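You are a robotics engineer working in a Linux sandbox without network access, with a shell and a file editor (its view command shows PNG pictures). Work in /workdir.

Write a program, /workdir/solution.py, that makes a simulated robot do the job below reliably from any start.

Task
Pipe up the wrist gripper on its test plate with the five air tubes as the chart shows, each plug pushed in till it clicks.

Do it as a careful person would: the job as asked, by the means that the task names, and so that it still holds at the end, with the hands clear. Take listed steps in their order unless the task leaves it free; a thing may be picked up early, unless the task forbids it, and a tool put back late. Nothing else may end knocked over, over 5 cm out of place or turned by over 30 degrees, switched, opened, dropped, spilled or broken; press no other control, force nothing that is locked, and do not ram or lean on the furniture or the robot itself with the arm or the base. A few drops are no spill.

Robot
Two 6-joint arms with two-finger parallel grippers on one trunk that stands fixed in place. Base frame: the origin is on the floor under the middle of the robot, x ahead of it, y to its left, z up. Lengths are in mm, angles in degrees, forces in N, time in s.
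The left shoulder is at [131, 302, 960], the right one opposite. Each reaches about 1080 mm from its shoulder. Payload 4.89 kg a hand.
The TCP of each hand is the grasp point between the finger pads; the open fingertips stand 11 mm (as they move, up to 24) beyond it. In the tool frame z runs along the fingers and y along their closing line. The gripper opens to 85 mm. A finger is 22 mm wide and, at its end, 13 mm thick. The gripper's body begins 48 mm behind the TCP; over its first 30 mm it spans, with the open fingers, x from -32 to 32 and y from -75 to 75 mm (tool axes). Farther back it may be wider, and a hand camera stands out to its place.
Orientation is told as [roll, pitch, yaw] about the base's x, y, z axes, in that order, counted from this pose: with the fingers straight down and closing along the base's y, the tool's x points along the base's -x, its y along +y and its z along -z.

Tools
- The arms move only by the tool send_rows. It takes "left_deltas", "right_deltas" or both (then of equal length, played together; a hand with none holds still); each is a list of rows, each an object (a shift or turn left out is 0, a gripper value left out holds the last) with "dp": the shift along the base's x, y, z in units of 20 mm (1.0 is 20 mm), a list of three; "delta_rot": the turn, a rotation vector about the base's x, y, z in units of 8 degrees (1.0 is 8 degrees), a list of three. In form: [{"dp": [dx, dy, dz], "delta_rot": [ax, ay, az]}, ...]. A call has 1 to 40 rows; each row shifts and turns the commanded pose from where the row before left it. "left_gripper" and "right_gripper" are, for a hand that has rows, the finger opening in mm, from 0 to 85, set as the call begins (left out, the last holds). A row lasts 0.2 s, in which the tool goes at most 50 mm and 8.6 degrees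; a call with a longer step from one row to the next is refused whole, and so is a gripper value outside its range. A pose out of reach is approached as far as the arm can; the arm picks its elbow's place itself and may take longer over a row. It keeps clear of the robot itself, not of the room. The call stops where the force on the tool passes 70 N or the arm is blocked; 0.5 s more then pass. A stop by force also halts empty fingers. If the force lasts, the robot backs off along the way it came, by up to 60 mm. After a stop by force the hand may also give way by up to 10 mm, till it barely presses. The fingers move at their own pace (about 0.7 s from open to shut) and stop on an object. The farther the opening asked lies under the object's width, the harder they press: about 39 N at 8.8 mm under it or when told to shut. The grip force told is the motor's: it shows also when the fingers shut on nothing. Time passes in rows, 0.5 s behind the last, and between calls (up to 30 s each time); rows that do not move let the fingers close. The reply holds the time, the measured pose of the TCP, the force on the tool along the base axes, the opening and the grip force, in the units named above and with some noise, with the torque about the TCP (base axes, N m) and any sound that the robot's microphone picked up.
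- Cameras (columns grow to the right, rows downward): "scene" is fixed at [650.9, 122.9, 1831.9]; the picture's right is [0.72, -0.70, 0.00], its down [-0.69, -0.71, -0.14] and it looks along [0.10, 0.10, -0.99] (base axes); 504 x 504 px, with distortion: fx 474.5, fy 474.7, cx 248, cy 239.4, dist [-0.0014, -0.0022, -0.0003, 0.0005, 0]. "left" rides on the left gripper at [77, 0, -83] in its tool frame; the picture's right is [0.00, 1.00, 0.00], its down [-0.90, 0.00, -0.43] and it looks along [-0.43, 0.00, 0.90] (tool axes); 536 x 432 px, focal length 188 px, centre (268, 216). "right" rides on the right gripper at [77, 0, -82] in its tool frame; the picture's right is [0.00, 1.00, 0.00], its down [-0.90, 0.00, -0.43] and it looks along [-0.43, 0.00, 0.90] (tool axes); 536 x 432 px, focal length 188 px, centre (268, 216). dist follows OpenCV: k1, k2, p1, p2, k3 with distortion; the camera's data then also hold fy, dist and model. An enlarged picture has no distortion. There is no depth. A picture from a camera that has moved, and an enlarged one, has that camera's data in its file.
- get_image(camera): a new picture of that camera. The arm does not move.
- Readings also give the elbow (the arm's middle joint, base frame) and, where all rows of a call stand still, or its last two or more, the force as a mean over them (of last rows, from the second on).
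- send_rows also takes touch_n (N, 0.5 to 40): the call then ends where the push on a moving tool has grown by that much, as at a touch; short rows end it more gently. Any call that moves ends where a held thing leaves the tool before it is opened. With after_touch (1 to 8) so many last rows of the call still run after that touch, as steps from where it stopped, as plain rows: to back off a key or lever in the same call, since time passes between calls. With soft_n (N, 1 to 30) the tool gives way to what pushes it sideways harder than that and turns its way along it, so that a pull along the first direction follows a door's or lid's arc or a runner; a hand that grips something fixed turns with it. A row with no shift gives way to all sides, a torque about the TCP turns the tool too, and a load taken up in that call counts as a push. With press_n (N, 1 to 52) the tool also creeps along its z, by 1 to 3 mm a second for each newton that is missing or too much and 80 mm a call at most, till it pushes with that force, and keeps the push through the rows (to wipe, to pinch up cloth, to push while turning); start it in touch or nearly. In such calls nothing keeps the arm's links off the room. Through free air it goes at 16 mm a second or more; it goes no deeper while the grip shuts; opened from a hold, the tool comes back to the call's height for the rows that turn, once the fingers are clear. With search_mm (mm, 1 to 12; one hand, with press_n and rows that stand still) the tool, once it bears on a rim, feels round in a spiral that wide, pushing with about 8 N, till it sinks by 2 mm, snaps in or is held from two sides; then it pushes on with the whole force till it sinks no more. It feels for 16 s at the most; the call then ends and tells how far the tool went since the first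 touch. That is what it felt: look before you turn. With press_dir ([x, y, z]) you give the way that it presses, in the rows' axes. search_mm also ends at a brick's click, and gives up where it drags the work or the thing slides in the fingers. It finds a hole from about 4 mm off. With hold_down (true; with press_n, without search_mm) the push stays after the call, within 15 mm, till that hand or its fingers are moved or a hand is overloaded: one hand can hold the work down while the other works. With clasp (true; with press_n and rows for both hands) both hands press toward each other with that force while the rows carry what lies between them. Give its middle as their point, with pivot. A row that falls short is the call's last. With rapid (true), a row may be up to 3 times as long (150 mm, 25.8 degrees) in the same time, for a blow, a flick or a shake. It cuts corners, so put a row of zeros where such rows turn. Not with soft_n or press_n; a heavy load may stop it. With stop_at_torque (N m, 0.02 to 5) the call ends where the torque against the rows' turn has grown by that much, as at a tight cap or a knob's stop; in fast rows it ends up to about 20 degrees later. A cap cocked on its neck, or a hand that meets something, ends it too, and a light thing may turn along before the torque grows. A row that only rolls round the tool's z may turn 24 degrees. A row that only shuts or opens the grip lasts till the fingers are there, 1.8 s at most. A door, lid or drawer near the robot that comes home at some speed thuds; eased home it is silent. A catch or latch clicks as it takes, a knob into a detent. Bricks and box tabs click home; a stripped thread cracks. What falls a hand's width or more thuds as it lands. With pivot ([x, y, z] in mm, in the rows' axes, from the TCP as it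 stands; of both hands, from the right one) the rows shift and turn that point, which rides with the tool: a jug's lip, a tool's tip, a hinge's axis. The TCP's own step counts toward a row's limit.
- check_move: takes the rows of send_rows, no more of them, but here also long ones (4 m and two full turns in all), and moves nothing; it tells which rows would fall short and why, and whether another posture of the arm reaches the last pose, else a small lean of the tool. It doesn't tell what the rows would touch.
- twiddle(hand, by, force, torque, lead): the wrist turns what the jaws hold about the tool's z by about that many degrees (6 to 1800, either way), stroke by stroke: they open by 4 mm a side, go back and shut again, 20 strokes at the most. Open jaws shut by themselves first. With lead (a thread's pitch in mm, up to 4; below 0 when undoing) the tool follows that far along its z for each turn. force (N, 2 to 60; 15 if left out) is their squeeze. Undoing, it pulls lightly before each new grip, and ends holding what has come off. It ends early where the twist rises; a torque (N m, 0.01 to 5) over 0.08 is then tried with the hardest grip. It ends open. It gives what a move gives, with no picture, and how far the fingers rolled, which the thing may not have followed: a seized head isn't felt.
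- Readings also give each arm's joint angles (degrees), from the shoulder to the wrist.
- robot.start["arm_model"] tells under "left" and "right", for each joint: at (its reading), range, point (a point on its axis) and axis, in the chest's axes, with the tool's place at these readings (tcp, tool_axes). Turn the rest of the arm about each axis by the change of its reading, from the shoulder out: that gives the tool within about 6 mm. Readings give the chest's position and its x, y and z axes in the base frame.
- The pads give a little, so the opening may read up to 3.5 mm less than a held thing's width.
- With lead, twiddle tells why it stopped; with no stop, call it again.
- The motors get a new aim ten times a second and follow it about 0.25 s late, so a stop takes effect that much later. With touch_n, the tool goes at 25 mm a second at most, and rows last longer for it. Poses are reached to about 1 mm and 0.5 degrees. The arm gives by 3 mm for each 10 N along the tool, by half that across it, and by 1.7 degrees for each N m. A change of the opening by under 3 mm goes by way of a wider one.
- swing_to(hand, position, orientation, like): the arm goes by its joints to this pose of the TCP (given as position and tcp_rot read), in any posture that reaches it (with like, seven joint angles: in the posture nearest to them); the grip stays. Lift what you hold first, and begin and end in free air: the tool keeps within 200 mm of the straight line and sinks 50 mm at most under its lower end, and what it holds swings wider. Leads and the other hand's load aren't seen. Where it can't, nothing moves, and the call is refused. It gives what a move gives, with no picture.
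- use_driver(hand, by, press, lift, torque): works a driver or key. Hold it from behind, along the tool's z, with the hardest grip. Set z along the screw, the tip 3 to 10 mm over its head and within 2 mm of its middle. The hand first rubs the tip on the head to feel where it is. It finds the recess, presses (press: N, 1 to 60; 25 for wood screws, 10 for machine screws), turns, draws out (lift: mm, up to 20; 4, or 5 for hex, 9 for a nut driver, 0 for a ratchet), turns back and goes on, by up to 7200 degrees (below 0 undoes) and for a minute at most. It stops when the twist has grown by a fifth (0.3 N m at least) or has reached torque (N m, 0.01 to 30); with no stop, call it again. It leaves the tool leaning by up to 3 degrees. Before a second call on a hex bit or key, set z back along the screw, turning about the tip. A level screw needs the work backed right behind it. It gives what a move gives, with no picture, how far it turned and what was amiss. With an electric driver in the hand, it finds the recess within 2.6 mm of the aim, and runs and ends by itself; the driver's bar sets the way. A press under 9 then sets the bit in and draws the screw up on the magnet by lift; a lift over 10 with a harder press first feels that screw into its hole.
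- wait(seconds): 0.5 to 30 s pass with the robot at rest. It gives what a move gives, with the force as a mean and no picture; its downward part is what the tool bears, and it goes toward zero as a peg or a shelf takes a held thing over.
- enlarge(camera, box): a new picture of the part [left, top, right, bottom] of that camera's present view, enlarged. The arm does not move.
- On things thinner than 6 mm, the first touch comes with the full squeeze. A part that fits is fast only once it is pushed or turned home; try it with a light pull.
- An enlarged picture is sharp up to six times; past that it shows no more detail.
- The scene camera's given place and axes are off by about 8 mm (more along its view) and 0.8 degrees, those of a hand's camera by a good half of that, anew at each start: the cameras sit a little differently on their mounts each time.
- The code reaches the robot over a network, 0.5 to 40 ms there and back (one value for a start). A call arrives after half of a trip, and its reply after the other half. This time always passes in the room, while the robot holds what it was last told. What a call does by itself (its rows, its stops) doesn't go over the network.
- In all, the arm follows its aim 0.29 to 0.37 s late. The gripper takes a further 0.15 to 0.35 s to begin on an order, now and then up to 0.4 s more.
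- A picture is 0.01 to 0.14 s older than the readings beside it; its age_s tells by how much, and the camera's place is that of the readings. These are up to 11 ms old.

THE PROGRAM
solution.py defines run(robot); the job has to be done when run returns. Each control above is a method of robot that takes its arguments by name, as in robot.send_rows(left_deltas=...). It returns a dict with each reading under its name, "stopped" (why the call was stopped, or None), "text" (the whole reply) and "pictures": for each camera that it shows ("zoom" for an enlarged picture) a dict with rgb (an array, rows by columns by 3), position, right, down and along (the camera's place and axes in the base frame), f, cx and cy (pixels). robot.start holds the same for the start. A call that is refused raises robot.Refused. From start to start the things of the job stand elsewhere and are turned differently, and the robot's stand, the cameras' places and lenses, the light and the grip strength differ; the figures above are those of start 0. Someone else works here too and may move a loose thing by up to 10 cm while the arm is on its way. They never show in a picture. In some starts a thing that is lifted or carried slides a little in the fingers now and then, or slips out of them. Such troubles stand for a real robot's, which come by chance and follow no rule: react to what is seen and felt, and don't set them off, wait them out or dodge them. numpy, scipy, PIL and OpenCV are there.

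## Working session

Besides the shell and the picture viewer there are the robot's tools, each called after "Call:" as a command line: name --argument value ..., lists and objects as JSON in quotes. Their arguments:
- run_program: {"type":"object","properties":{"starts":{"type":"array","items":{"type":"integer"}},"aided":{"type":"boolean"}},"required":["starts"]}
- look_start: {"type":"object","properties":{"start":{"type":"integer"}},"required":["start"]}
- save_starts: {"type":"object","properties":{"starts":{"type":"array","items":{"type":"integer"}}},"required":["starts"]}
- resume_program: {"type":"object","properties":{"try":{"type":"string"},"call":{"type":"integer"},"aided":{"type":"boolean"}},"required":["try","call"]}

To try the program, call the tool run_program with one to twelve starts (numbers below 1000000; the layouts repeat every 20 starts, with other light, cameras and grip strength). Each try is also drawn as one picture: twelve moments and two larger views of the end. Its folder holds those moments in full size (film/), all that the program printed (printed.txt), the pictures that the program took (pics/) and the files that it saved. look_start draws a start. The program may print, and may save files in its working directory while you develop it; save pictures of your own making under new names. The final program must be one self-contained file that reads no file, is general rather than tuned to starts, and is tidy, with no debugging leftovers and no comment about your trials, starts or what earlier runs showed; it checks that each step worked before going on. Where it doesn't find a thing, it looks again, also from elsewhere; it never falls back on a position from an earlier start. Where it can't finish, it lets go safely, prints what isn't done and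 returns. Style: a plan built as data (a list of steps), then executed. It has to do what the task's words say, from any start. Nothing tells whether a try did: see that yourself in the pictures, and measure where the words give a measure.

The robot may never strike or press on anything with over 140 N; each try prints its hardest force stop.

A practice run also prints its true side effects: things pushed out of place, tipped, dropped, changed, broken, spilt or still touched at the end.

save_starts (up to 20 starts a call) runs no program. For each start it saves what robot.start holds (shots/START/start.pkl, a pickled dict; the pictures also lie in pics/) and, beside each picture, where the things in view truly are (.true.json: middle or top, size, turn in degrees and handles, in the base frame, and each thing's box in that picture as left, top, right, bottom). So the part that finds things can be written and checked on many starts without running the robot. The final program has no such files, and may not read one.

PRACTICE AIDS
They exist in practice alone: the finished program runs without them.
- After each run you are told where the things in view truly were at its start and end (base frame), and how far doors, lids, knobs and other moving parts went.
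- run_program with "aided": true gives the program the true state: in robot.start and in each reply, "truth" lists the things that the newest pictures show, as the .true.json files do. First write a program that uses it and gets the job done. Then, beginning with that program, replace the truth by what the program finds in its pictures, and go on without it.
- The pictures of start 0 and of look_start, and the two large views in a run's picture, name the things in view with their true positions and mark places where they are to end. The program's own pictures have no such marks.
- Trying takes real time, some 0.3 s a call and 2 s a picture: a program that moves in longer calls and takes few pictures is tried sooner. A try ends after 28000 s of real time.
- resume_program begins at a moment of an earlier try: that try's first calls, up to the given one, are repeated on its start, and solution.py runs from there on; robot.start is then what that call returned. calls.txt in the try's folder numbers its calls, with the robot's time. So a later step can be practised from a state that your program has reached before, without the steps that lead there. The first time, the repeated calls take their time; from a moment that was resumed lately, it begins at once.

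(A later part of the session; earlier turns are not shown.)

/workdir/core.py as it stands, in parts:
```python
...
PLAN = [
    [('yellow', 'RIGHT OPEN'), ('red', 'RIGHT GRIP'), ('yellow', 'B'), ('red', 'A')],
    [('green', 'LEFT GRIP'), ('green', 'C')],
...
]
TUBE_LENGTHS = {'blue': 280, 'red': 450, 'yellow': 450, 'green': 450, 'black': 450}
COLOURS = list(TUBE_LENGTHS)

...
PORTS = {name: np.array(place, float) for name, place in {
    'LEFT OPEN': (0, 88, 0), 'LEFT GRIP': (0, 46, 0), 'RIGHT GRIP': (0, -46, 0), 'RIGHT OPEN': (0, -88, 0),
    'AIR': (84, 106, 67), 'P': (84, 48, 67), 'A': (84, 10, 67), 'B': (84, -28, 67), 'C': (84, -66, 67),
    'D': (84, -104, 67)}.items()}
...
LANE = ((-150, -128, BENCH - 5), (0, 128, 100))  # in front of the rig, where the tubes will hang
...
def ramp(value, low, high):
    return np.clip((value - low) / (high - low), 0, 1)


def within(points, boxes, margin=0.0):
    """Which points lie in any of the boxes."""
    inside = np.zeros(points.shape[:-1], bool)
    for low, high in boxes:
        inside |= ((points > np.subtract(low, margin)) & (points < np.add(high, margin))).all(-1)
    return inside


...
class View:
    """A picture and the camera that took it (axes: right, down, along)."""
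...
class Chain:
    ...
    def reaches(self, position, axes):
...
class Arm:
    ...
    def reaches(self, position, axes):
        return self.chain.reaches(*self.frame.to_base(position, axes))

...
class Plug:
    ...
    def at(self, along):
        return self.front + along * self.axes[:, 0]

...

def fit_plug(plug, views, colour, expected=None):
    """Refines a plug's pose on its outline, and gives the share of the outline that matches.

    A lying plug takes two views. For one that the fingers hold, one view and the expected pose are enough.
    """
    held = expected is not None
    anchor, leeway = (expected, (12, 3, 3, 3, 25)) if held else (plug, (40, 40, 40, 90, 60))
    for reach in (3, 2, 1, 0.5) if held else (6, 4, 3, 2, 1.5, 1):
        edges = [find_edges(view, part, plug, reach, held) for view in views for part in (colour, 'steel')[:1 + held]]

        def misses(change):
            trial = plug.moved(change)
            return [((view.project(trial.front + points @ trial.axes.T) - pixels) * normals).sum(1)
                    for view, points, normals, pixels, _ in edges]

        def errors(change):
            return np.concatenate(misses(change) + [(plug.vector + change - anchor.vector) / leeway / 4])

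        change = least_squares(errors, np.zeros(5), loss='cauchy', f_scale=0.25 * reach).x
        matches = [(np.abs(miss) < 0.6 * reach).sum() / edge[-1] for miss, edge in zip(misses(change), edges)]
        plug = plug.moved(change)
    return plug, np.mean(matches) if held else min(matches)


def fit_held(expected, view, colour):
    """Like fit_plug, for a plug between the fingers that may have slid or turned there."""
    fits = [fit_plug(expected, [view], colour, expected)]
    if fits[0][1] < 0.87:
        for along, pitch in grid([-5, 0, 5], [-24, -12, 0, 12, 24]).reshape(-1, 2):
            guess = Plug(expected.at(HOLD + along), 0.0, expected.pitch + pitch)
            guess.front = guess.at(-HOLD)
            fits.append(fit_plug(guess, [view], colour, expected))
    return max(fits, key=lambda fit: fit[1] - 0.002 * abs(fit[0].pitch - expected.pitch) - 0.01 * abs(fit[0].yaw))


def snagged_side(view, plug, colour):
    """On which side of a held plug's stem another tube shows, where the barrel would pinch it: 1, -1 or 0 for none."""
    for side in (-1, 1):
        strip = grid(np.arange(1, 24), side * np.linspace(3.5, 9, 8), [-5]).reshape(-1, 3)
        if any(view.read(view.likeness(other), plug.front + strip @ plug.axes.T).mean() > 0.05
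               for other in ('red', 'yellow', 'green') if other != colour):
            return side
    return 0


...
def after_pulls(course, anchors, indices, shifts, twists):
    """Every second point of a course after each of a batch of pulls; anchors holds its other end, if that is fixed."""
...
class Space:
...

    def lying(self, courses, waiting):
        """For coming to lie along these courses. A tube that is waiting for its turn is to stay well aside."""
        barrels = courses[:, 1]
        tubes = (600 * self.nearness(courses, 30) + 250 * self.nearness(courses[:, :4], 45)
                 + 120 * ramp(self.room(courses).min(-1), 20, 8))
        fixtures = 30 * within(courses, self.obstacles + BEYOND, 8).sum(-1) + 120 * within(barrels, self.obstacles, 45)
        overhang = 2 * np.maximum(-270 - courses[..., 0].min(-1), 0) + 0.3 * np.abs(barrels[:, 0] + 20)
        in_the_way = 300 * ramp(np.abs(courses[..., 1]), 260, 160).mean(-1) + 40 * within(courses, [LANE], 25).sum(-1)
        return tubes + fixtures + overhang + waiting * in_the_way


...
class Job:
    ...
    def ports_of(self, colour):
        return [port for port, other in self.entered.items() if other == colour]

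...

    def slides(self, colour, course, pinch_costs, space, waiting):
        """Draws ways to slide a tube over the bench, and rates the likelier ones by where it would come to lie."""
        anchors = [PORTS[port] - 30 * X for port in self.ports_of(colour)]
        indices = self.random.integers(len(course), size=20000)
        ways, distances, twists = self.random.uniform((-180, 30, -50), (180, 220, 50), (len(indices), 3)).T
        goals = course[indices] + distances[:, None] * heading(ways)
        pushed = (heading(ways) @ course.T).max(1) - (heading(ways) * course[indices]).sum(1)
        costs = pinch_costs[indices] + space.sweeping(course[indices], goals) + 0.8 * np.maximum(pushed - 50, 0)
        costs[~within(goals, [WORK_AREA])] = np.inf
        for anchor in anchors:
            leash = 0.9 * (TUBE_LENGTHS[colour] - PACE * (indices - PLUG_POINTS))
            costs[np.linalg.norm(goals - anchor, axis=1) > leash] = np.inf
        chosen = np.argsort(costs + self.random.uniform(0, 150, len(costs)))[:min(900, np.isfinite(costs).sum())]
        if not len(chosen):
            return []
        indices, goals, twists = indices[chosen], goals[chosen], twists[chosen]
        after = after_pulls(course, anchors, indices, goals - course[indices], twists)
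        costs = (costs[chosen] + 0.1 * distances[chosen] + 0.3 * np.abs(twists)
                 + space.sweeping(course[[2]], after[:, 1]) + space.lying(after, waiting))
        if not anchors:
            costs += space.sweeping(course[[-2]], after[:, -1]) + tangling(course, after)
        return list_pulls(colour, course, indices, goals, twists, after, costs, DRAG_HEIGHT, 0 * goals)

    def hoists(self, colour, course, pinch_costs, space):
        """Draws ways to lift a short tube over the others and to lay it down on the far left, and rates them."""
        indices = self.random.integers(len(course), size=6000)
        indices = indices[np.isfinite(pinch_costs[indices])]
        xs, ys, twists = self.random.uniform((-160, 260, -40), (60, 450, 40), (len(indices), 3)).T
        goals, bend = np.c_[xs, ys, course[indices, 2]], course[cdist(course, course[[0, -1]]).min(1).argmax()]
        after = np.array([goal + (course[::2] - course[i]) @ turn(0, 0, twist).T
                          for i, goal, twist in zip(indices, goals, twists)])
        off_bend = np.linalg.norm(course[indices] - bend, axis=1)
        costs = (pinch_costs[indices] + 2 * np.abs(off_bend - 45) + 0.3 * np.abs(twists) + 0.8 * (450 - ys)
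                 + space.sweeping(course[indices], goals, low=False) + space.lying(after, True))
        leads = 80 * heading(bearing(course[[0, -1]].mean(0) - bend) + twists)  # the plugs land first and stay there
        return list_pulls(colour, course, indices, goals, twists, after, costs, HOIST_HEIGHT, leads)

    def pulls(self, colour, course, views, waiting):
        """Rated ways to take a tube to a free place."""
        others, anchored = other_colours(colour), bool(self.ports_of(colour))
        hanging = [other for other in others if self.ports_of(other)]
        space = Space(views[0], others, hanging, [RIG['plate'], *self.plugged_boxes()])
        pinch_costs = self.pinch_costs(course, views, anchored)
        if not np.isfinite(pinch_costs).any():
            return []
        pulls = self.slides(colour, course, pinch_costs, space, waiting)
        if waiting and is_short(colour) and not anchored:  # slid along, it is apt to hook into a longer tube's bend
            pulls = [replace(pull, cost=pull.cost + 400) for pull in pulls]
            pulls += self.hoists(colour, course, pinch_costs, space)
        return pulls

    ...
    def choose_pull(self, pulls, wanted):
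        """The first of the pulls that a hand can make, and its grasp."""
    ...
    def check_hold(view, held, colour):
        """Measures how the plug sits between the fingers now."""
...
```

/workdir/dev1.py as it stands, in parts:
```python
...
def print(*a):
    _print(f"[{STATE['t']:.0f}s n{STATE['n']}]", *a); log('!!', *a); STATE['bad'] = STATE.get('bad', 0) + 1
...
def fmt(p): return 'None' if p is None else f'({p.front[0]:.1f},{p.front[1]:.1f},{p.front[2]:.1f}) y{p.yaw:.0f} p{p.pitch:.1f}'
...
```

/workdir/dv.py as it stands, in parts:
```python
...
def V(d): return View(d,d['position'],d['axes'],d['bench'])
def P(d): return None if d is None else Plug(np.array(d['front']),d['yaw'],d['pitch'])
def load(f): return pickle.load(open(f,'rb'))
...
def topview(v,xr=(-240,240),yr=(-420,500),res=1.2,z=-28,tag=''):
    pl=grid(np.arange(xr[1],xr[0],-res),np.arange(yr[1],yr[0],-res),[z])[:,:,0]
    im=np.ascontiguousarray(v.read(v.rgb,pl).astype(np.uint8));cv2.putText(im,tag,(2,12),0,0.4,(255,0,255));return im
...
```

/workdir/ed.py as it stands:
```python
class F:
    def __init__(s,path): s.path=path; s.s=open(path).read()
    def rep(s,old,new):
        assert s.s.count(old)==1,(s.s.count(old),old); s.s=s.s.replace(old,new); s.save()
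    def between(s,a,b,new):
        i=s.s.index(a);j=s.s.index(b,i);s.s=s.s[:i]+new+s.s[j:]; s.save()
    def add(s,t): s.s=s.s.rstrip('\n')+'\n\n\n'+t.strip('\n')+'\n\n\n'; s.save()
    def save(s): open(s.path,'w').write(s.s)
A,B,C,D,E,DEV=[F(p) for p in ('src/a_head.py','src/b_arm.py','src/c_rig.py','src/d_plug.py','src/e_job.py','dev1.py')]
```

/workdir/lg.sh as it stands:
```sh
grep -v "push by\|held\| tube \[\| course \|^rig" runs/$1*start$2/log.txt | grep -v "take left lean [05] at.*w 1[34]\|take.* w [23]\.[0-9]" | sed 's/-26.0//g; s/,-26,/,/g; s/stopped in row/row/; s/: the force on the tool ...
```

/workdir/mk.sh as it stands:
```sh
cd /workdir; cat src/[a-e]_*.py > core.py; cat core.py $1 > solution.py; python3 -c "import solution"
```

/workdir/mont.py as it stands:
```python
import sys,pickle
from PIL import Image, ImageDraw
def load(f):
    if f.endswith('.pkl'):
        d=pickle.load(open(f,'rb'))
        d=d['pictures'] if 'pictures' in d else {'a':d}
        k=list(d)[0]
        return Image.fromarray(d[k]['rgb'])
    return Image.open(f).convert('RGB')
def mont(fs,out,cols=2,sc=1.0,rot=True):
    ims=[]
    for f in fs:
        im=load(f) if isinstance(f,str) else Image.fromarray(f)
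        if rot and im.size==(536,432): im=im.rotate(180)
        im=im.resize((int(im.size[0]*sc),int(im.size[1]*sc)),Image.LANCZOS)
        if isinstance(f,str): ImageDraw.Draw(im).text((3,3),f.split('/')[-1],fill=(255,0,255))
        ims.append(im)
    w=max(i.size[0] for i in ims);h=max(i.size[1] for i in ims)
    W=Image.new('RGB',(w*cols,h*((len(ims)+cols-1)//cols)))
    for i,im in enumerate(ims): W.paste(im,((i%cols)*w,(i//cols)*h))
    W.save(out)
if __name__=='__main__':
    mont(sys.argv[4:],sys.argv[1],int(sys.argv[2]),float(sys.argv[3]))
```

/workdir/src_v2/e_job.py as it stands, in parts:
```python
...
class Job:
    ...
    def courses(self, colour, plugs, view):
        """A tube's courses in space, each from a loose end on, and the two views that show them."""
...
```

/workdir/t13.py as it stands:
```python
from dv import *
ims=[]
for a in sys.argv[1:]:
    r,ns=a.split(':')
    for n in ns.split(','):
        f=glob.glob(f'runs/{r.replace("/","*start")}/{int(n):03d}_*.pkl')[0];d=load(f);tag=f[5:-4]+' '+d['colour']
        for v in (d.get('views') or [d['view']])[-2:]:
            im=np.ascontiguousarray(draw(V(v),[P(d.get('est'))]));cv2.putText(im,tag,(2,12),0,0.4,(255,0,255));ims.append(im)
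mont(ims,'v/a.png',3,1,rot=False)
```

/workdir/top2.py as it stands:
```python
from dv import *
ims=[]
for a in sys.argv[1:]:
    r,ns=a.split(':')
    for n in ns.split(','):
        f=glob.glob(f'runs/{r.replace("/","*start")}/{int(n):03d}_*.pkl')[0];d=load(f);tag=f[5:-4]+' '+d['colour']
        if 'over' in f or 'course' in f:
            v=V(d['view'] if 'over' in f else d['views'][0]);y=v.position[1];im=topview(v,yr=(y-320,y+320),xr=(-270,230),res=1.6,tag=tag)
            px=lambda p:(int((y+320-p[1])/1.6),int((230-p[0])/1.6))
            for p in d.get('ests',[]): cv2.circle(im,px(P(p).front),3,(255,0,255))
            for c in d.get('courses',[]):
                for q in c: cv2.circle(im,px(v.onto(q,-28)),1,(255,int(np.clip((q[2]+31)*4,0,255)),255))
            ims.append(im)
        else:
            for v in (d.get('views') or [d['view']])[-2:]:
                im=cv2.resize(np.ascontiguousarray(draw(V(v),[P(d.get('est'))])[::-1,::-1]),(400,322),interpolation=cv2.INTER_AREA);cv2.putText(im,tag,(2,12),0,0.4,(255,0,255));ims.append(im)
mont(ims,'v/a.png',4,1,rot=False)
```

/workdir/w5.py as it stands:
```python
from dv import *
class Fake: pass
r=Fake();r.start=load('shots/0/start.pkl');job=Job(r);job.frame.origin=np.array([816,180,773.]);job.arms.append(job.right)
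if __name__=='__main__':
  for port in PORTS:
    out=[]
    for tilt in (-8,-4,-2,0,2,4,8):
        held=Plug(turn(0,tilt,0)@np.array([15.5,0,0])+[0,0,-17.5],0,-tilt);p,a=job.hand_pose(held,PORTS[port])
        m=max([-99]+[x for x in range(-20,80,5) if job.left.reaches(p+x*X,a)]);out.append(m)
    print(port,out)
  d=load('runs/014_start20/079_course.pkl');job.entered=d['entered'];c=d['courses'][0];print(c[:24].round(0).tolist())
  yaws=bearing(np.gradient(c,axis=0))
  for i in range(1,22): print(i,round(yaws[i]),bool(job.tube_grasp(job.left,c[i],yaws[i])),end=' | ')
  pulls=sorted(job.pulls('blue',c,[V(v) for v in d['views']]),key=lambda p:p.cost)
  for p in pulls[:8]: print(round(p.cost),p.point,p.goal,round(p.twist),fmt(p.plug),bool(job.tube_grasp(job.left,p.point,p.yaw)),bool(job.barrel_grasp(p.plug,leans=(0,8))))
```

View /workdir/v/a.png

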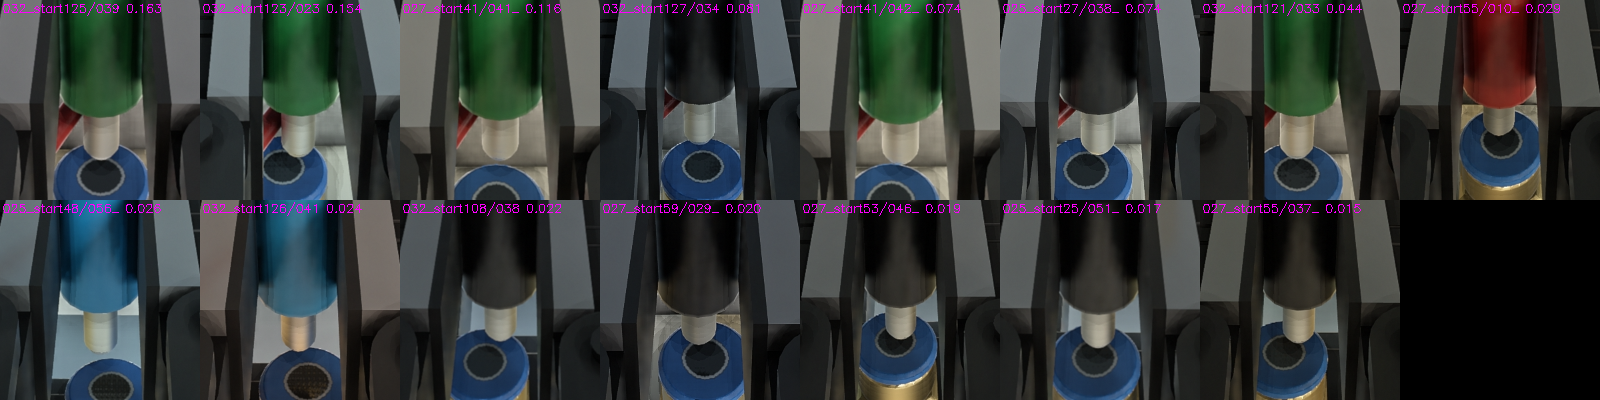

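```bash
cd /workdir; python3 - <<'EOF'
from ed import *
D.rep(".mean() > 0.05\n", ".mean() > 0.035\n")
A.between("    [('yellow', 'RIGHT OPEN')", "]\nTUBE_LENGTHS", """    [('yellow', 'RIGHT OPEN'), ('red', 'RIGHT GRIP'), ('yellow', 'B')],
    [('green', 'LEFT GRIP'), ('green', 'C')],
    [('black', 'LEFT OPEN'), ('black', 'D')],
    [('red', 'A')],
    [('blue', 'AIR'), ('blue', 'P')],
""")
EOF
sh mk.sh; for s in 130 113 123; do echo == $s; sh lg.sh 032 $s 130 | grep -v "close (" | awk 'NR>1' | sed -n "$([ $s = 130 ] && echo '1,62p' || echo '/^blue AIR/,$p')"; done; python3 t13.py 032/115:40
```

```text
== 130
 LANE ['green']
 pull 891 green left cost 567 [-119.8 -24.9 -31. ] -> [-169.2 185.2] twist 16 plug (-73,170,y-2)
yellow RIGHT OPEN t 92.3 call 51
 3 over (196,185,y15,s1.02) | true (193,182,y9) (199,145,y9)
 pull 307 yellow left cost 252 [-12.1 191.9 -31. ] -> [-103.3 215. ] twist 29 plug (108,198,y-4)
 6 over (116,160,y0,s1.16) (103,240,y15,s1.11) | true (102,239,y10) (111,162,y7)
 pull 558 yellow left cost 292 [-43.4 178.3 -31. ] -> [-85. 194.9] twist 33 plug (82,191,y1)
 9 over (69,237,y15,s1.15) (75,207,y15,s1.11) | true (66,238,y17) (71,206,y17)
 LANE ['green']
 pull 898 green left cost 628 [-182.9 25.3 -25. ] -> [-173.6 -158.6] twist -12 plug (-109,91,y44)
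 12 over (69,237,y15,s1.16) (75,207,y15,s1.11) | true (66,238,y17) (71,206,y17)
red RIGHT GRIP t 231.6 call 135
 15 over (86,299,y0,s1.10) (88,261,y0,s1.07) | true (84,300,y4) (87,262,y4)
yellow B t 274.1 call 162
 18 over (-34,224,y60,s1.11) | true (-33,226,y62)
 LANE ['green']
 pull 889 green left cost 1686 [-136.2 86.6 -29. ] -> [-119.9 57.7] twist -14 plug (-49,93,y26)
 take left lean 0 at [-135.9 86.2 -8.9] err [ 0. -1.2 3.6] w 12.0 slack 3.5
!! Taking the yellow tube: the fingers met something on the way down.
 21 over (-32,226,y60,s1.11) | true (-33,225,y62)
 covering ['green']
 pull 1687 yellow left cost 393 [-58.5 177.7 -31. ] -> [ 74.9 264.1] twist -1 plug (95,294,y62)
 25 over (87,286,y75,s1.11) | true (87,284,y78)
 LANE ['green']
 pull 887 green left cost 739 [-113.3 78.9 -31. ] -> [ 6. 262.] twist 48 plug (20,325,y78)
 28 over (80,244,y60,s1.08) | true (82,241,y57)
red A t 403.5 call 238
 31 over (-50,227,y60,s1.02) | true (-49,225,y54)
 LANE ['green']
 pull 560 green left cost 1062 [ 2.6 244.8 -31. ] -> [ 25.6 273.9] twist -2 plug (64,343,y60)
 34 over (-50,228,y60,s1.01) | true (-49,225,y54)
 LANE ['green']
 pull 535 green left cost 1012 [ 35.8 285.8 -31. ] -> [ 70.7 278.9] twist -2 plug (105,333,y58)
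 37 over (-50,227,y60,s1.04) | true (-49,225,y54)
 LANE ['green']
 pull 412 green left cost 731 [ 41.1 241.6 -29. ] -> [ 7.9 317.6] twist -44 plug (117,338,y15)
 40 over (-99,255,y75,s1.12) | true (-100,253,y79)
green LEFT GRIP t 537.4 call 321
 43 over (127,342,y30,s1.08) (-36,-1,y-90,s0.84) | true (123,341,y34) (-36,4,y-93)
 pull 876 green left cost 389 [-46.2 144.9 -31. ] -> [-113.7 146.5] twist -10 plug (-58,-2,y-82)
 46 over (-52,19,y-75,s1.11) | true (105,317,y28) (-51,19,y-73)
 47 over | true (105,317,y28) (-51,19,y-73)
 48 close None | true (-50.5,18.8,) y-73 p0.0 
 49 over | true (105,317,y28) (-51,19,y-73)
 50 over (106,320,y30,s1.10) (-51,15,y-75,s0.86) | true (105,317,y28) (-51,19,y-73)
 pull 875 green left cost 355 [-86.3 141.6 -31. ] -> [-128.4 110.1] twist -2 plug (-56,-3,y-63)
 53 over (-56,3,y-60,s1.06) | true (82,297,y28) (-54,6,y-55)
 54 over (84,298,y30,s1.12) (-55,3,y-60,s1.07) | true (82,297,y28) (-54,6,y-55)
 forced SNAG
green C t 671.6 call 404
 58 over | true (38,243,y19)
 59 over (42,243,y15,s1.05) | true (38,243,y19)
black LEFT OPEN t 716.1 call 433
 62 over (154,-277,y-15,s1.09) (166,-241,y-15,s1.06) | true (165,-240,y-15) (156,-277,y-15)
 pull 325 black left cost 30 [ -12.4 -237.2 -31. ] -> [-169.6 -328.5] twist 3 plug (32,-240,y11)
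 65 over (19,-242,y15,s1.12) (2,-329,y0,s1.05) | true (17,-243,y11) (4,-327,y6)
 forced SNAG
black D t 803.4 call 484
 69 over (-61,-192,y-60,s1.01) | true (-62,-188,y-59)
blue AIR t 845.6 call 512
 72 over (-24,325,y0,s1.11) (-27,362,y0,s1.09) | true (-28,364,y3) (-27,326,y3)
blue P t 889.5 call 543
== 113
blue AIR t 524.0 call 338
 41 over | true (99,367,y-30) (103,435,y13)
 42 over | true (99,367,y-30) (103,435,y13)
 43 over (103,435,y15,s1.21) (99,367,y-30,s1.18) (38,409,y0,s0.80) | true (99,367,y-30) (103,435,y13)
 pull 344 blue left cost 41 [-25.9 412.7 -29. ] -> [-108.5 256.3] twist -33 plug (34,268,y8)
 46 over (40,226,y-15,s1.09) (22,255,y15,s1.03) | true (37,226,y-17) (20,254,y11)
 STOP 573.6 call 371 row 5 (left hand)
 take left lean 0 at [ 21.7 230.2 -4.7] err [0.2 0.2 8.9] w 19.8 slack 1.0
!! Taking the blue tube: the fingers met something on the way down.
 48 over (40,225,y-15,s1.08) (21,256,y15,s1.05) | true (35,226,y-18) (20,254,y11)
 pull 832 blue left cost 171 [-67.8 264.7 -31. ] -> [ 52.3 353.7] twist 46 plug (80,200,y-76)
 51 over | true (160,377,y10) (132,404,y51)
 52 over | true (160,377,y10) (132,404,y51)
 53 over (162,379,y15,s1.13) (130,407,y60,s1.06) | true (160,377,y10) (132,404,y51)
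blue P t 656.2 call 424
 56 over (-30,210,y105,s1.20) (-9,94,y75,s0.71) | true (-33,207,-25,y125)
 59 gaps {'LEFT OPEN': -0.3, 'LEFT GRIP': -0.4, 'RIGHT GRIP': -0.3, 'RIGHT OPEN': -0.2}
 60 gaps {'AIR': -0.6, 'P': -0.8, 'A': -0.0, 'B': 0.3, 'C': -0.2, 'D': -0.5}
== 123
blue AIR t 551.9 call 366
 44 over (159,284,y-30,s1.19) (141,251,y-30,s1.16) | true (159,286,y-28) (141,253,y-28)
blue P t 590.5 call 393
 47 over | true (103,159,y15)
 48 over | true (96,157,y16)
 49 over (99,158,y15,s1.14) | true (96,157,y16)
 50 over (102,158,y15,s1.05) | true (96,157,y16)
 pull 506 blue left cost 114 [-18.1 134.5 -13. ] -> [-41.6 187.1] twist 16 plug (87,201,y8)
 take left lean 7 at [-21. 134.5 0.4] err [ 0. 0.7 -0.3] w 0.1 slack 10.0
!! Taking the blue tube: the fingers shut to 0.1 mm.
 53 over (55,220,y45,s1.12) | true (53,220,y47)
 56 gaps {'LEFT OPEN': -0.1, 'LEFT GRIP': 0.3, 'RIGHT GRIP': 0.1, 'RIGHT OPEN': 0.3}
 57 gaps {'AIR': -0.6, 'P': -0.7, 'A': 0.4, 'B': 1.0, 'C': 0.5, 'D': None}
```

View /workdir/v/a.png

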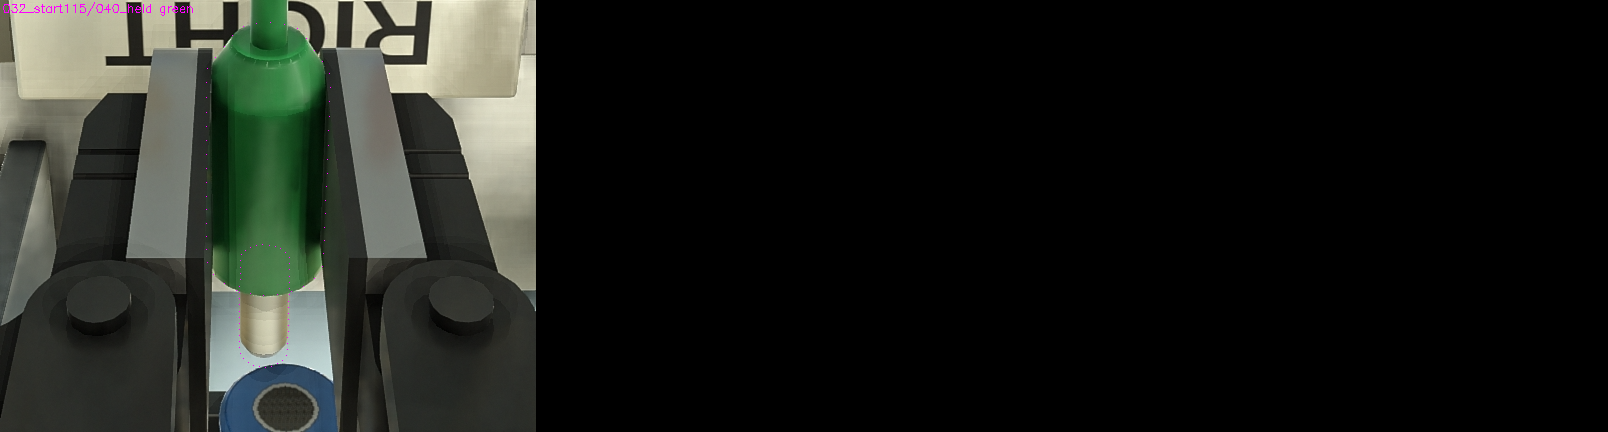

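```bash
cd /workdir; ls runs/032_start130 | grep pkl | head -44 | tr '\n' ' '; python3 top2.py 032/130:1,3,9,10,12,18,25,28,31,40,43,54; cat w6.py | head -40
```

```text
001_course.pkl 002_tube.pkl 003_over.pkl 004_course.pkl 005_tube.pkl 006_over.pkl 007_course.pkl 008_tube.pkl 009_over.pkl 010_course.pkl 011_tube.pkl 012_over.pkl 013_close.pkl 014_held.pkl 015_over.pkl 016_close.pkl 017_held.pkl 018_over.pkl 019_course.pkl 020_tube.pkl 021_over.pkl 022_course.pkl 023_course.pkl 024_tube.pkl 025_over.pkl 026_course.pkl 027_tube.pkl 028_over.pkl 029_close.pkl 030_held.pkl 031_over.pkl 032_course.pkl 033_tube.pkl 034_over.pkl 035_course.pkl 036_tube.pkl 037_over.pkl 038_course.pkl 039_tube.pkl 040_over.pkl 041_close.pkl 042_held.pkl 043_over.pkl 044_course.pkl from w5 import *
import time
ims=[]
for a in sys.argv[1:]:
    r,n=a.split(':');f=glob.glob(f'runs/{r.replace("/","*start")}/{int(n):03d}_*.pkl')[0];d=load(f);job.entered=d['entered'];colour=d['colour'];t=time.time()
    view=V(d['view']);g=glob.glob(f'runs/{r.replace("/","*start")}/{int(n)+1:03d}_course.pkl')
    views=[V(v) for v in load(g[0])['views']] if g else [view,view]
    job.overlook=lambda *a:views[1]
    res=[]
    job.make_pull=lambda p,g:res.append((p,g));job.let_go=lambda *a:0;job.left.park=job.right.park=lambda:0;job.pinched=[]
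    plugs=job.inner_first(colour,job.loose_plugs(view,colour)[:2-len(job.ports_of(colour))],view)
    cs={}
    old=Job.pulls
    job.pulls=lambda c,course,*a:(cs.__setitem__(c,course),old(job,c,course,*a))[1]
    job.clear_lane(colour,view) or job.untangle(colour,plugs,view,not job.takeable(plugs,[],True),True)
    p,g=res[0] if res else (None,None)
    print(a,list(cs),p and (p.colour,g.arm.name,round(p.cost),p.point,p.goal[:2],round(p.twist),p.lift,p.lead,fmt(p.plug)),round(time.time()-t,1))
    y=view.position[1];im=topview(view,yr=(y-320,y+320),xr=(-270,230),res=1.6,tag=a);px=lambda p:(int((y+320-p[1])/1.6),int((230-p[0])/1.6))
    if p:
        c=cs[p.colour];i=np.linalg.norm(c-p.point,axis=1).argmin()
        aft=p.goal+(c[::2]-p.point)@turn(0,0,p.twist).T if p.lift>50 else after_pulls(c,[PORTS[k]-30*X for k in job.ports_of(p.colour)],np.array([i]),(p.goal-p.point)[None],np.array([p.twist]))[0]
        for q in aft: cv2.circle(im,px(q),1,(255,0,255))
        cv2.arrowedLine(im,px(p.point),px(p.goal),(255,255,255),1);cv2.line(im,px(p.goal),px(p.goal+p.lead),(255,255,0),1)
    ims.append(im)
mont(ims,'v/a.png',4,1,rot=False)
```

View /workdir/v/a.png

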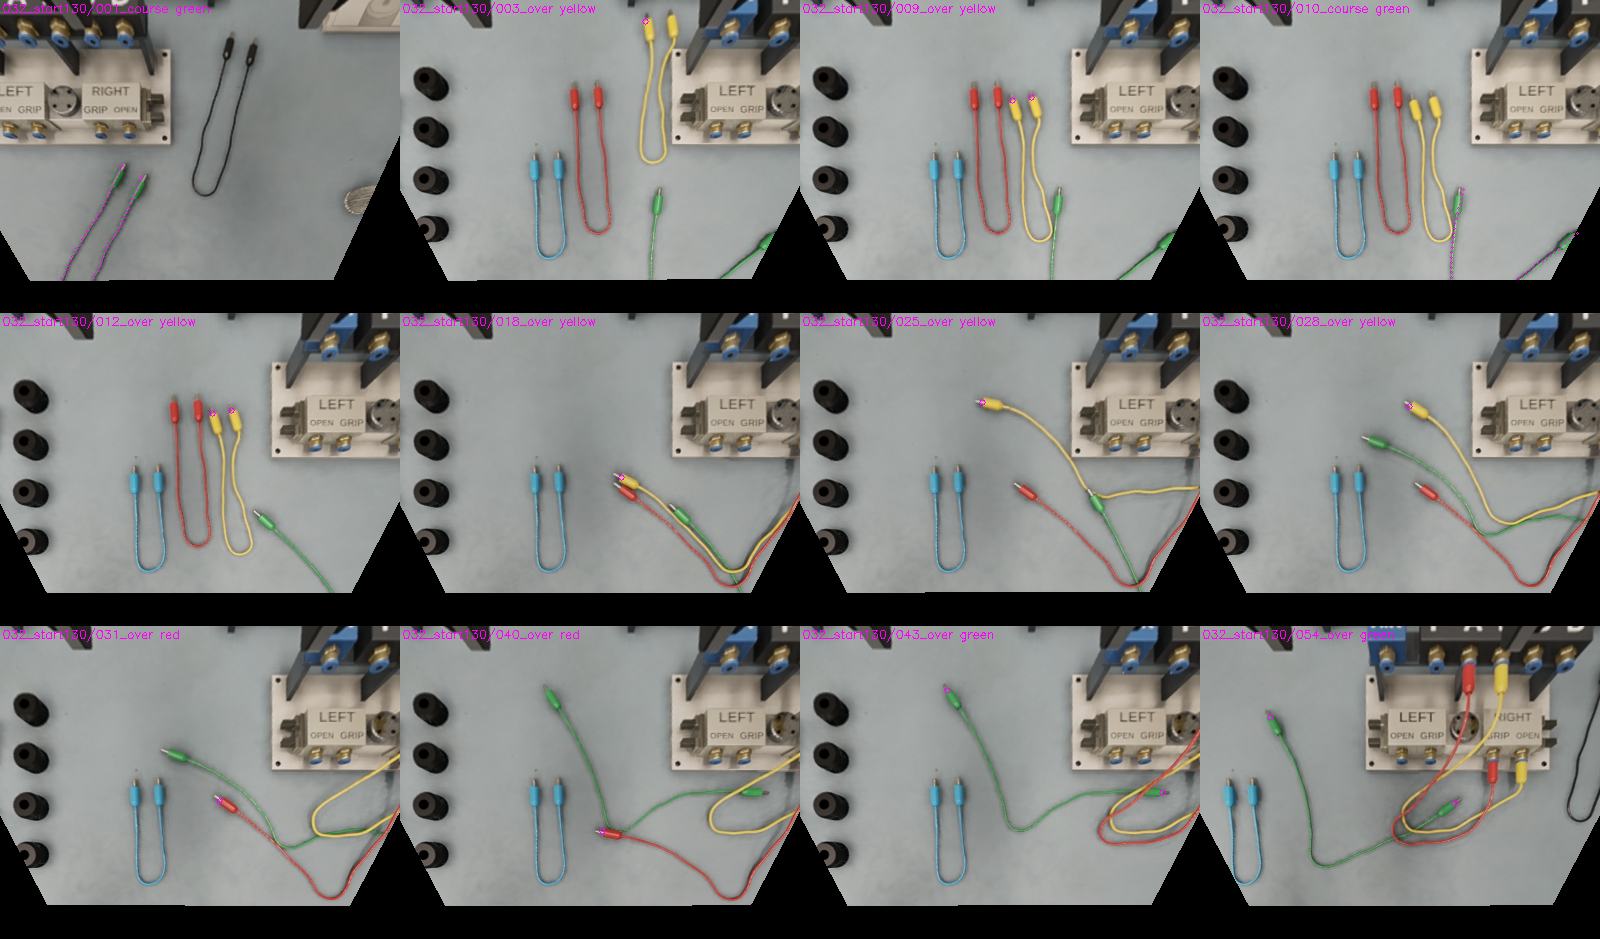

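```bash
cd /workdir; for f in runs/032_start*/log.txt runs/027_start*/log.txt runs/025_start*/log.txt; do n=$(grep -c "  pull " $f); echo "$(echo $f | cut -c6-17) pulls $n lane $(grep -c LANE $f)"; done | awk '{printf "%s %s/%s; ", $1,$3,$5}'; echo; for f in runs/032_start12[56]/log.txt runs/027_start51/log.txt runs/025_start2[568]/log.txt; do echo $f; grep -A2 LANE $f | grep "  pull " | cut -c1-140; done; ls -d runs/*start[1357]0
```

```text
032_start108 4/0; 032_start113 6/0; 032_start115 5/0; 032_start121 5/0; 032_start122 6/0; 032_start123 4/0; 032_start125 7/0; 032_start126 4/2; 032_start127 4/0; 032_start129 1/0; 032_start130 13/7; 032_start137 2/0; 027_start41/ 5/0; 027_start51/ 13/0; 027_start52/ 3/1; 027_start53/ 7/0; 027_start55/ 4/0; 027_start56/ 3/0; 027_start58/ 4/0; 027_start59/ 1/0; 027_start60/ 6/0; 027_start64/ 5/0; 027_start68/ 10/0; 027_start88/ 6/0; 025_start25/ 6/0; 025_start27/ 5/0; 025_start28/ 17/0; 025_start37/ 3/0; 025_start38/ 4/0; 025_start39/ 2/0; 025_start40/ 11/3; 025_start43/ 4/0; 025_start44/ 3/0; 025_start45/ 5/0; 025_start47/ 5/0; 025_start48/ 6/0; 
runs/032_start125/log.txt
runs/032_start126/log.txt
      pull 888 green left cost 396 [-107.6 -101.5  -31. ] -> [-142.4 -285.5] twist 43  plug (-106,-128,-26,y40)
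      pull 657 green left cost 317 [-159.  -274.5  -31. ] -> [-177.4 -314.2] twist 46  plug (-110,-271,-26,y34)
runs/027_start51/log.txt
runs/025_start25/log.txt
runs/025_start28/log.txt
runs/020_start30
runs/028_start70
runs/029_start70
runs/030_start70
```

```bash
cd /workdir; cat w5.py; cat > t15.py <<'EOF'
from dv import *
import json
from PIL import Image
ims=[]
for s in range(20):
    d=pickle.load(open(f'shots/{s}/start.pkl','rb'));p=d['pictures']['scene']
    v=View(p,np.array(p['position'])-(816,230 if s==6 else 180,773),np.array([p[k] for k in('right','down','along')]).T)
    im=topview(v,xr=(-330,240),yr=(-440,500),res=3.0,tag=str(s));ims.append(im)
mont(ims,'v/a.png',5,1,rot=False)
EOF
python3 t15.py
```

```text
from dv import *
class Fake: pass
r=Fake();r.start=load('shots/0/start.pkl');job=Job(r);job.frame.origin=np.array([816,180,773.]);job.arms.append(job.right)
if __name__=='__main__':
  for port in PORTS:
    out=[]
    for tilt in (-8,-4,-2,0,2,4,8):
        held=Plug(turn(0,tilt,0)@np.array([15.5,0,0])+[0,0,-17.5],0,-tilt);p,a=job.hand_pose(held,PORTS[port])
        m=max([-99]+[x for x in range(-20,80,5) if job.left.reaches(p+x*X,a)]);out.append(m)
    print(port,out)
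  d=load('runs/014_start20/079_course.pkl');job.entered=d['entered'];c=d['courses'][0];print(c[:24].round(0).tolist())
  yaws=bearing(np.gradient(c,axis=0))
  for i in range(1,22): print(i,round(yaws[i]),bool(job.tube_grasp(job.left,c[i],yaws[i])),end=' | ')
  pulls=sorted(job.pulls('blue',c,[V(v) for v in d['views']]),key=lambda p:p.cost)
  for p in pulls[:8]: print(round(p.cost),p.point,p.goal,round(p.twist),fmt(p.plug),bool(job.tube_grasp(job.left,p.point,p.yaw)),bool(job.barrel_grasp(p.plug,leans=(0,8))))
```

View /workdir/v/a.png

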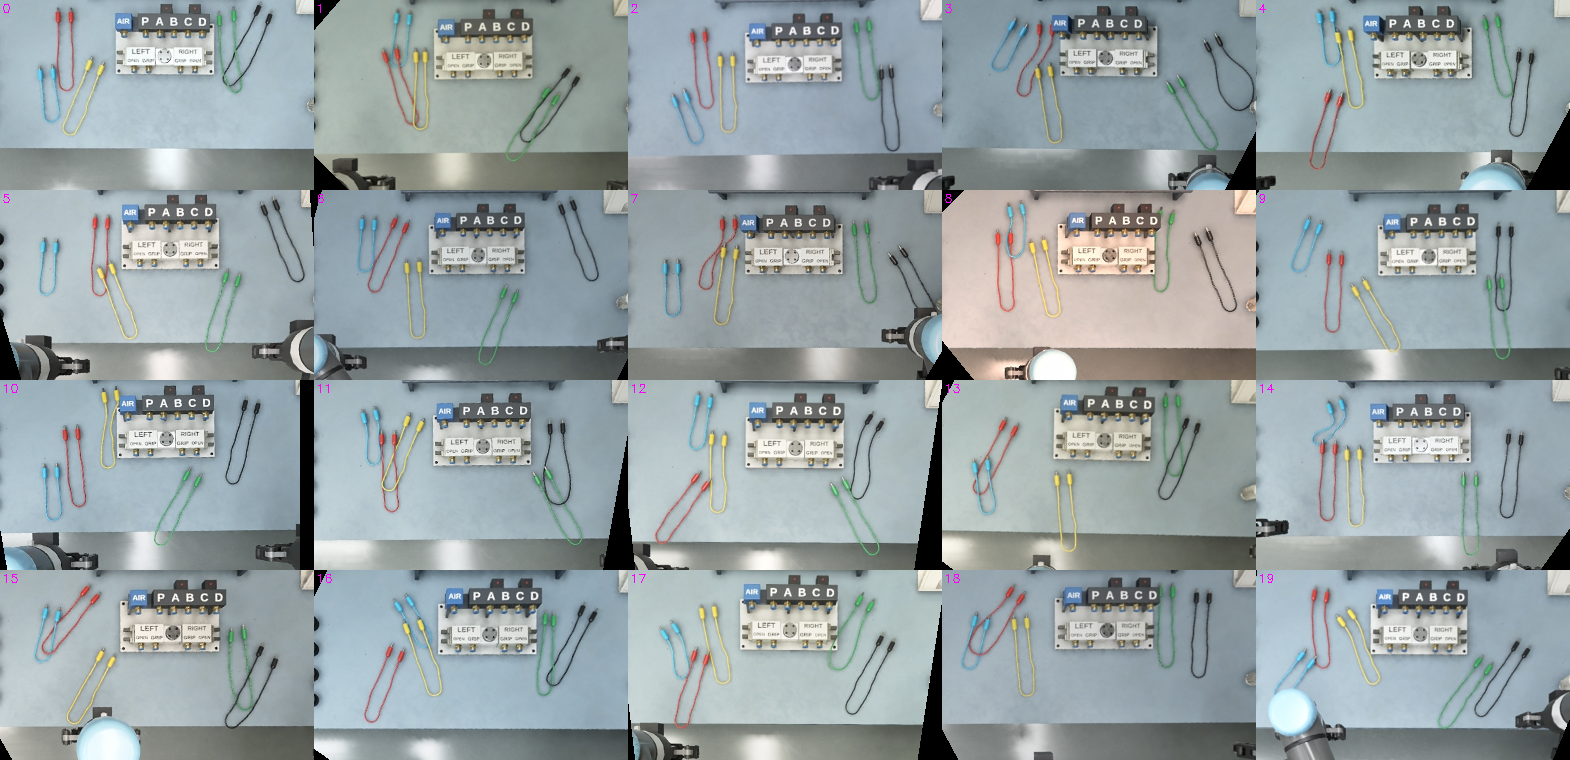

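```bash
cd /workdir; python3 - <<'EOF'
from ed import *
E.rep('''    def lying(self, courses, waiting):
        """For coming to lie along these courses. A tube that is waiting for its turn is to stay well aside."""''',
'''    def lying(self, courses, side):
        """For coming to lie along these courses. A tube that waits for its turn is to keep well to a side (1 or -1)."""''')
E.rep("""        in_the_way = 300 * ramp(np.abs(courses[..., 1]), 260, 160).mean(-1) + 40 * within(courses, [LANE], 25).sum(-1)
        return tubes + fixtures + overhang + waiting * in_the_way""",
"""        in_the_way = 3 * np.maximum(260 - side * courses[..., 1], 0).mean(-1) + 40 * within(courses, [LANE], 25).sum(-1)
        return tubes + fixtures + overhang + abs(side) * in_the_way""")
E.rep("def slides(self, colour, course, pinch_costs, space, waiting):","def slides(self, colour, course, pinch_costs, space, side):")
E.rep("space.lying(after, waiting))","space.lying(after, side))")
E.rep("space.lying(after, True))","space.lying(after, 1))")
E.rep("pulls = self.slides(colour, course, pinch_costs, space, waiting)","pulls = self.slides(colour, course, pinch_costs, space, waiting * np.sign(course[[0, -1], 1].sum()))")
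D.rep("def fit_plug(plug, views, colour, expected=None):","def fit_plug(plug, views, colour, expected=None, reaches=(6, 4, 3, 2, 1.5, 1)):")
D.rep("for reach in (3, 2, 1, 0.5) if held else (6, 4, 3, 2, 1.5, 1):","for reach in reaches:")
D.rep("""    fits = [fit_plug(expected, [view], colour, expected)]
    if fits[0][1] < 0.87:""","""    reaches = (3, 2, 1, 0.5)
    fits = [fit_plug(expected, [view], colour, expected, reaches[skip:]) for skip in (0, 2)]
    if max(match for _, match in fits) < 0.87:""")
D.rep("fits.append(fit_plug(guess, [view], colour, expected))","fits.append(fit_plug(guess, [view], colour, expected, reaches))")
EOF
cp core.py core_old.py; sh mk.sh; cat reg2.py; cat > w7.py <<'EOF'
from w5 import *
ims=[]
for a in sys.argv[1:]:
  r,n=a.split(':');f=glob.glob(f'runs/{r.replace("/","*start")}/{int(n):03d}_course.pkl')[0];d=load(f);job.entered=d['entered'];colour=d['colour']
  views=[V(v) for v in d['views']];view=views[0];c=d['courses'][0];job.pinched=[]
  for k in range(2):
    p,g=job.choose_pull(sorted(job.pulls(colour,c,views,True),key=lambda p:p.cost),'yellow')
    print(a,p and (p.colour,g.arm.name,round(p.cost),p.point,p.goal[:2],round(p.twist),p.lift,fmt(p.plug)))
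    y=view.position[1];im=topview(view,yr=(y-320,y+320),xr=(-330,170),res=1.6,tag=a);px=lambda p:(int((y+320-p[1])/1.6),int((170-p[0])/1.6))
    i=np.linalg.norm(c-p.point,axis=1).argmin()
    for q in c: cv2.circle(im,px(q),1,(0,255,255))
    for q in after_pulls(c,[PORTS[k]-30*X for k in job.ports_of(p.colour)],np.array([i]),(p.goal-p.point)[None],np.array([p.twist]))[0]: cv2.circle(im,px(q),1,(255,0,255))
    cv2.arrowedLine(im,px(p.point),px(p.goal),(255,255,255),1);ims.append(im)
mont(ims,'v/a.png',4,1,rot=False)
EOF
python3 w7.py 032/130:1 032/126:1 032/126:3 027/52:1
```

```text
from dv import *
import core
from multiprocessing import Pool
def one(f):
    d=load(f)
    if d.get('true') is None or not d.get('local'): return None
    v=V(d['view']);h=P(d['held']);t=P(d['true']);c=d['colour']
    p,m=fit_plug(h,[v],c,h)
    ms=[]
    for part in (c,'steel'):
        e=find_edges(v,part,p,0.5,True);ms.append((np.abs(((v.project(p.front+e[1]@p.axes.T)-e[3])*e[2]).sum(1))<0.3).sum()/e[-1])
    q,m2=fit_held(h,v,c)
    return f[5:-9],c,round(m,2),np.round(ms,2).tolist(),round(m2,2),(p.at(14)-t.at(14)).round(1).tolist(),(q.at(14)-t.at(14)).round(1).tolist(),round(p.pitch-t.pitch,1),round(q.pitch-t.pitch,1),round(t.pitch-h.pitch,1)
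with Pool(2) as p: r=[x for x in p.map(one,sorted(glob.glob('runs/02*/*_held.pkl'))) if x]
print(len(r))
for x in r:
    if x[2]<0.7 or abs(x[-1])>6: print(*x)
032/130:1 ('green', 'left', 766, array([-110. ,  -73.7,  -31. ]), array([-168.8, -282.2]), 47, 15.0, '(-87.7,-83.2,-26.0) y38 p0.0')
032/130:1 ('green', 'left', 856, array([-165.9,  -43. ,  -31. ]), array([-156.4, -256.5]), 44, 15.0, '(-89.5,-81.8,-26.0) y53 p0.0')
032/126:1 ('green', 'left', 335, array([-152.7,  -85.1,  -31. ]), array([-176.2, -301.7]), 18, 15.0, '(-115.5,-136.8,-26.0) y49 p0.0')
032/126:1 ('green', 'left', 338, array([-152.7,  -85.1,  -31. ]), array([-154.6, -291.5]), 29, 15.0, '(-106.3,-129.5,-26.0) y52 p0.0')
032/126:3 ('green', 'left', 267, array([-143.8, -279.3,  -31. ]), array([-174.9, -321.7]), 46, 15.0, '(-118.9,-289.4,-26.0) y28 p0.0')
032/126:3 ('green', 'left', 267, array([-143.8, -279.3,  -31. ]), array([-176.4, -325. ]), 40, 15.0, '(-117.9,-297.8,-26.0) y23 p0.0')
027/52:1 ('green', 'left', 222, array([-123.6, -194.7,  -31. ]), array([-160.1, -314.9]), -6, 15.0, '(-62.1,-258.7,-26.0) y31 p0.0')
027/52:1 ('green', 'left', 274, array([-138.1, -201.5,  -31. ]), array([-156.6, -312. ]), -12, 15.0, '(-46.9,-244.0,-26.0) y34 p0.0')
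```

View /workdir/v/a.png

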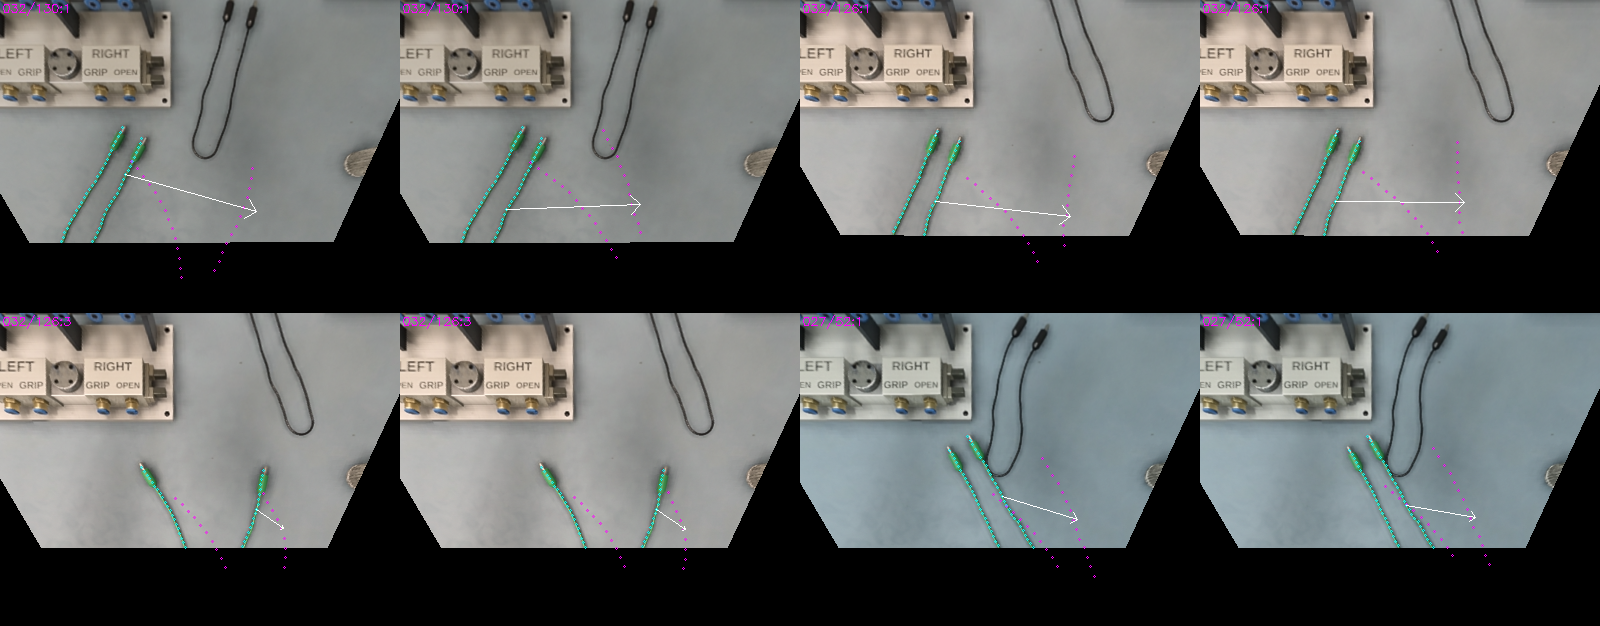

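```bash
cd /workdir; cat > reg3.py <<'EOF'
from dv import *
import core, core_old
from multiprocessing import Pool
def one(f):
    d=load(f)
    if d.get('true') is None or not d.get('local'): return None
    h=P(d['held']);t=P(d['true']);c=d['colour'];out=[f[5:-9],c]
    for m in (core_old,core):
        v=V(d['view'])
        try:
            q=m.Job.check_hold(v,h,c);e=q.at(14)-t.at(14);out+=[(round(e[0],1),round(e[2],1),round(q.pitch-t.pitch,1))]
        except m.Trouble: out+=[None]
    return out
with Pool(3) as p: r=[x for x in p.map(one,sorted(glob.glob('runs/02[0-7]*/*_held.pkl')+glob.glob('runs/03*/*_held.pkl'))) if x]
print(len(r))
bad=lambda e:e is None or abs(e[1])>1.8 or abs(e[2])>3.5 or abs(e[0])>3
for x in r:
    if bad(x[2]) or bad(x[3]): print(x[0],x[1],*[None if e is None else tuple(map(float,e)) for e in x[2:]])
EOF
nproc; time python3 reg3.py
```

```text
2
491
020_start34/022 green (-2.3, 2.5, -0.0) (-2.3, 2.5, -0.0)
025_start44/010 yellow None None
025_start47/012 red (0.4, -0.5, -4.1) (0.4, -0.5, -4.1)
032_start115/040 green (1.0, 0.3, 4.6) (-0.1, -0.7, 0.0)
032_start115/060 blue (1.1, 0.1, 4.8) (-0.9, -0.1, 0.7)
real	4m50.152s
user	8m9.528s
sys	0m55.855s
```

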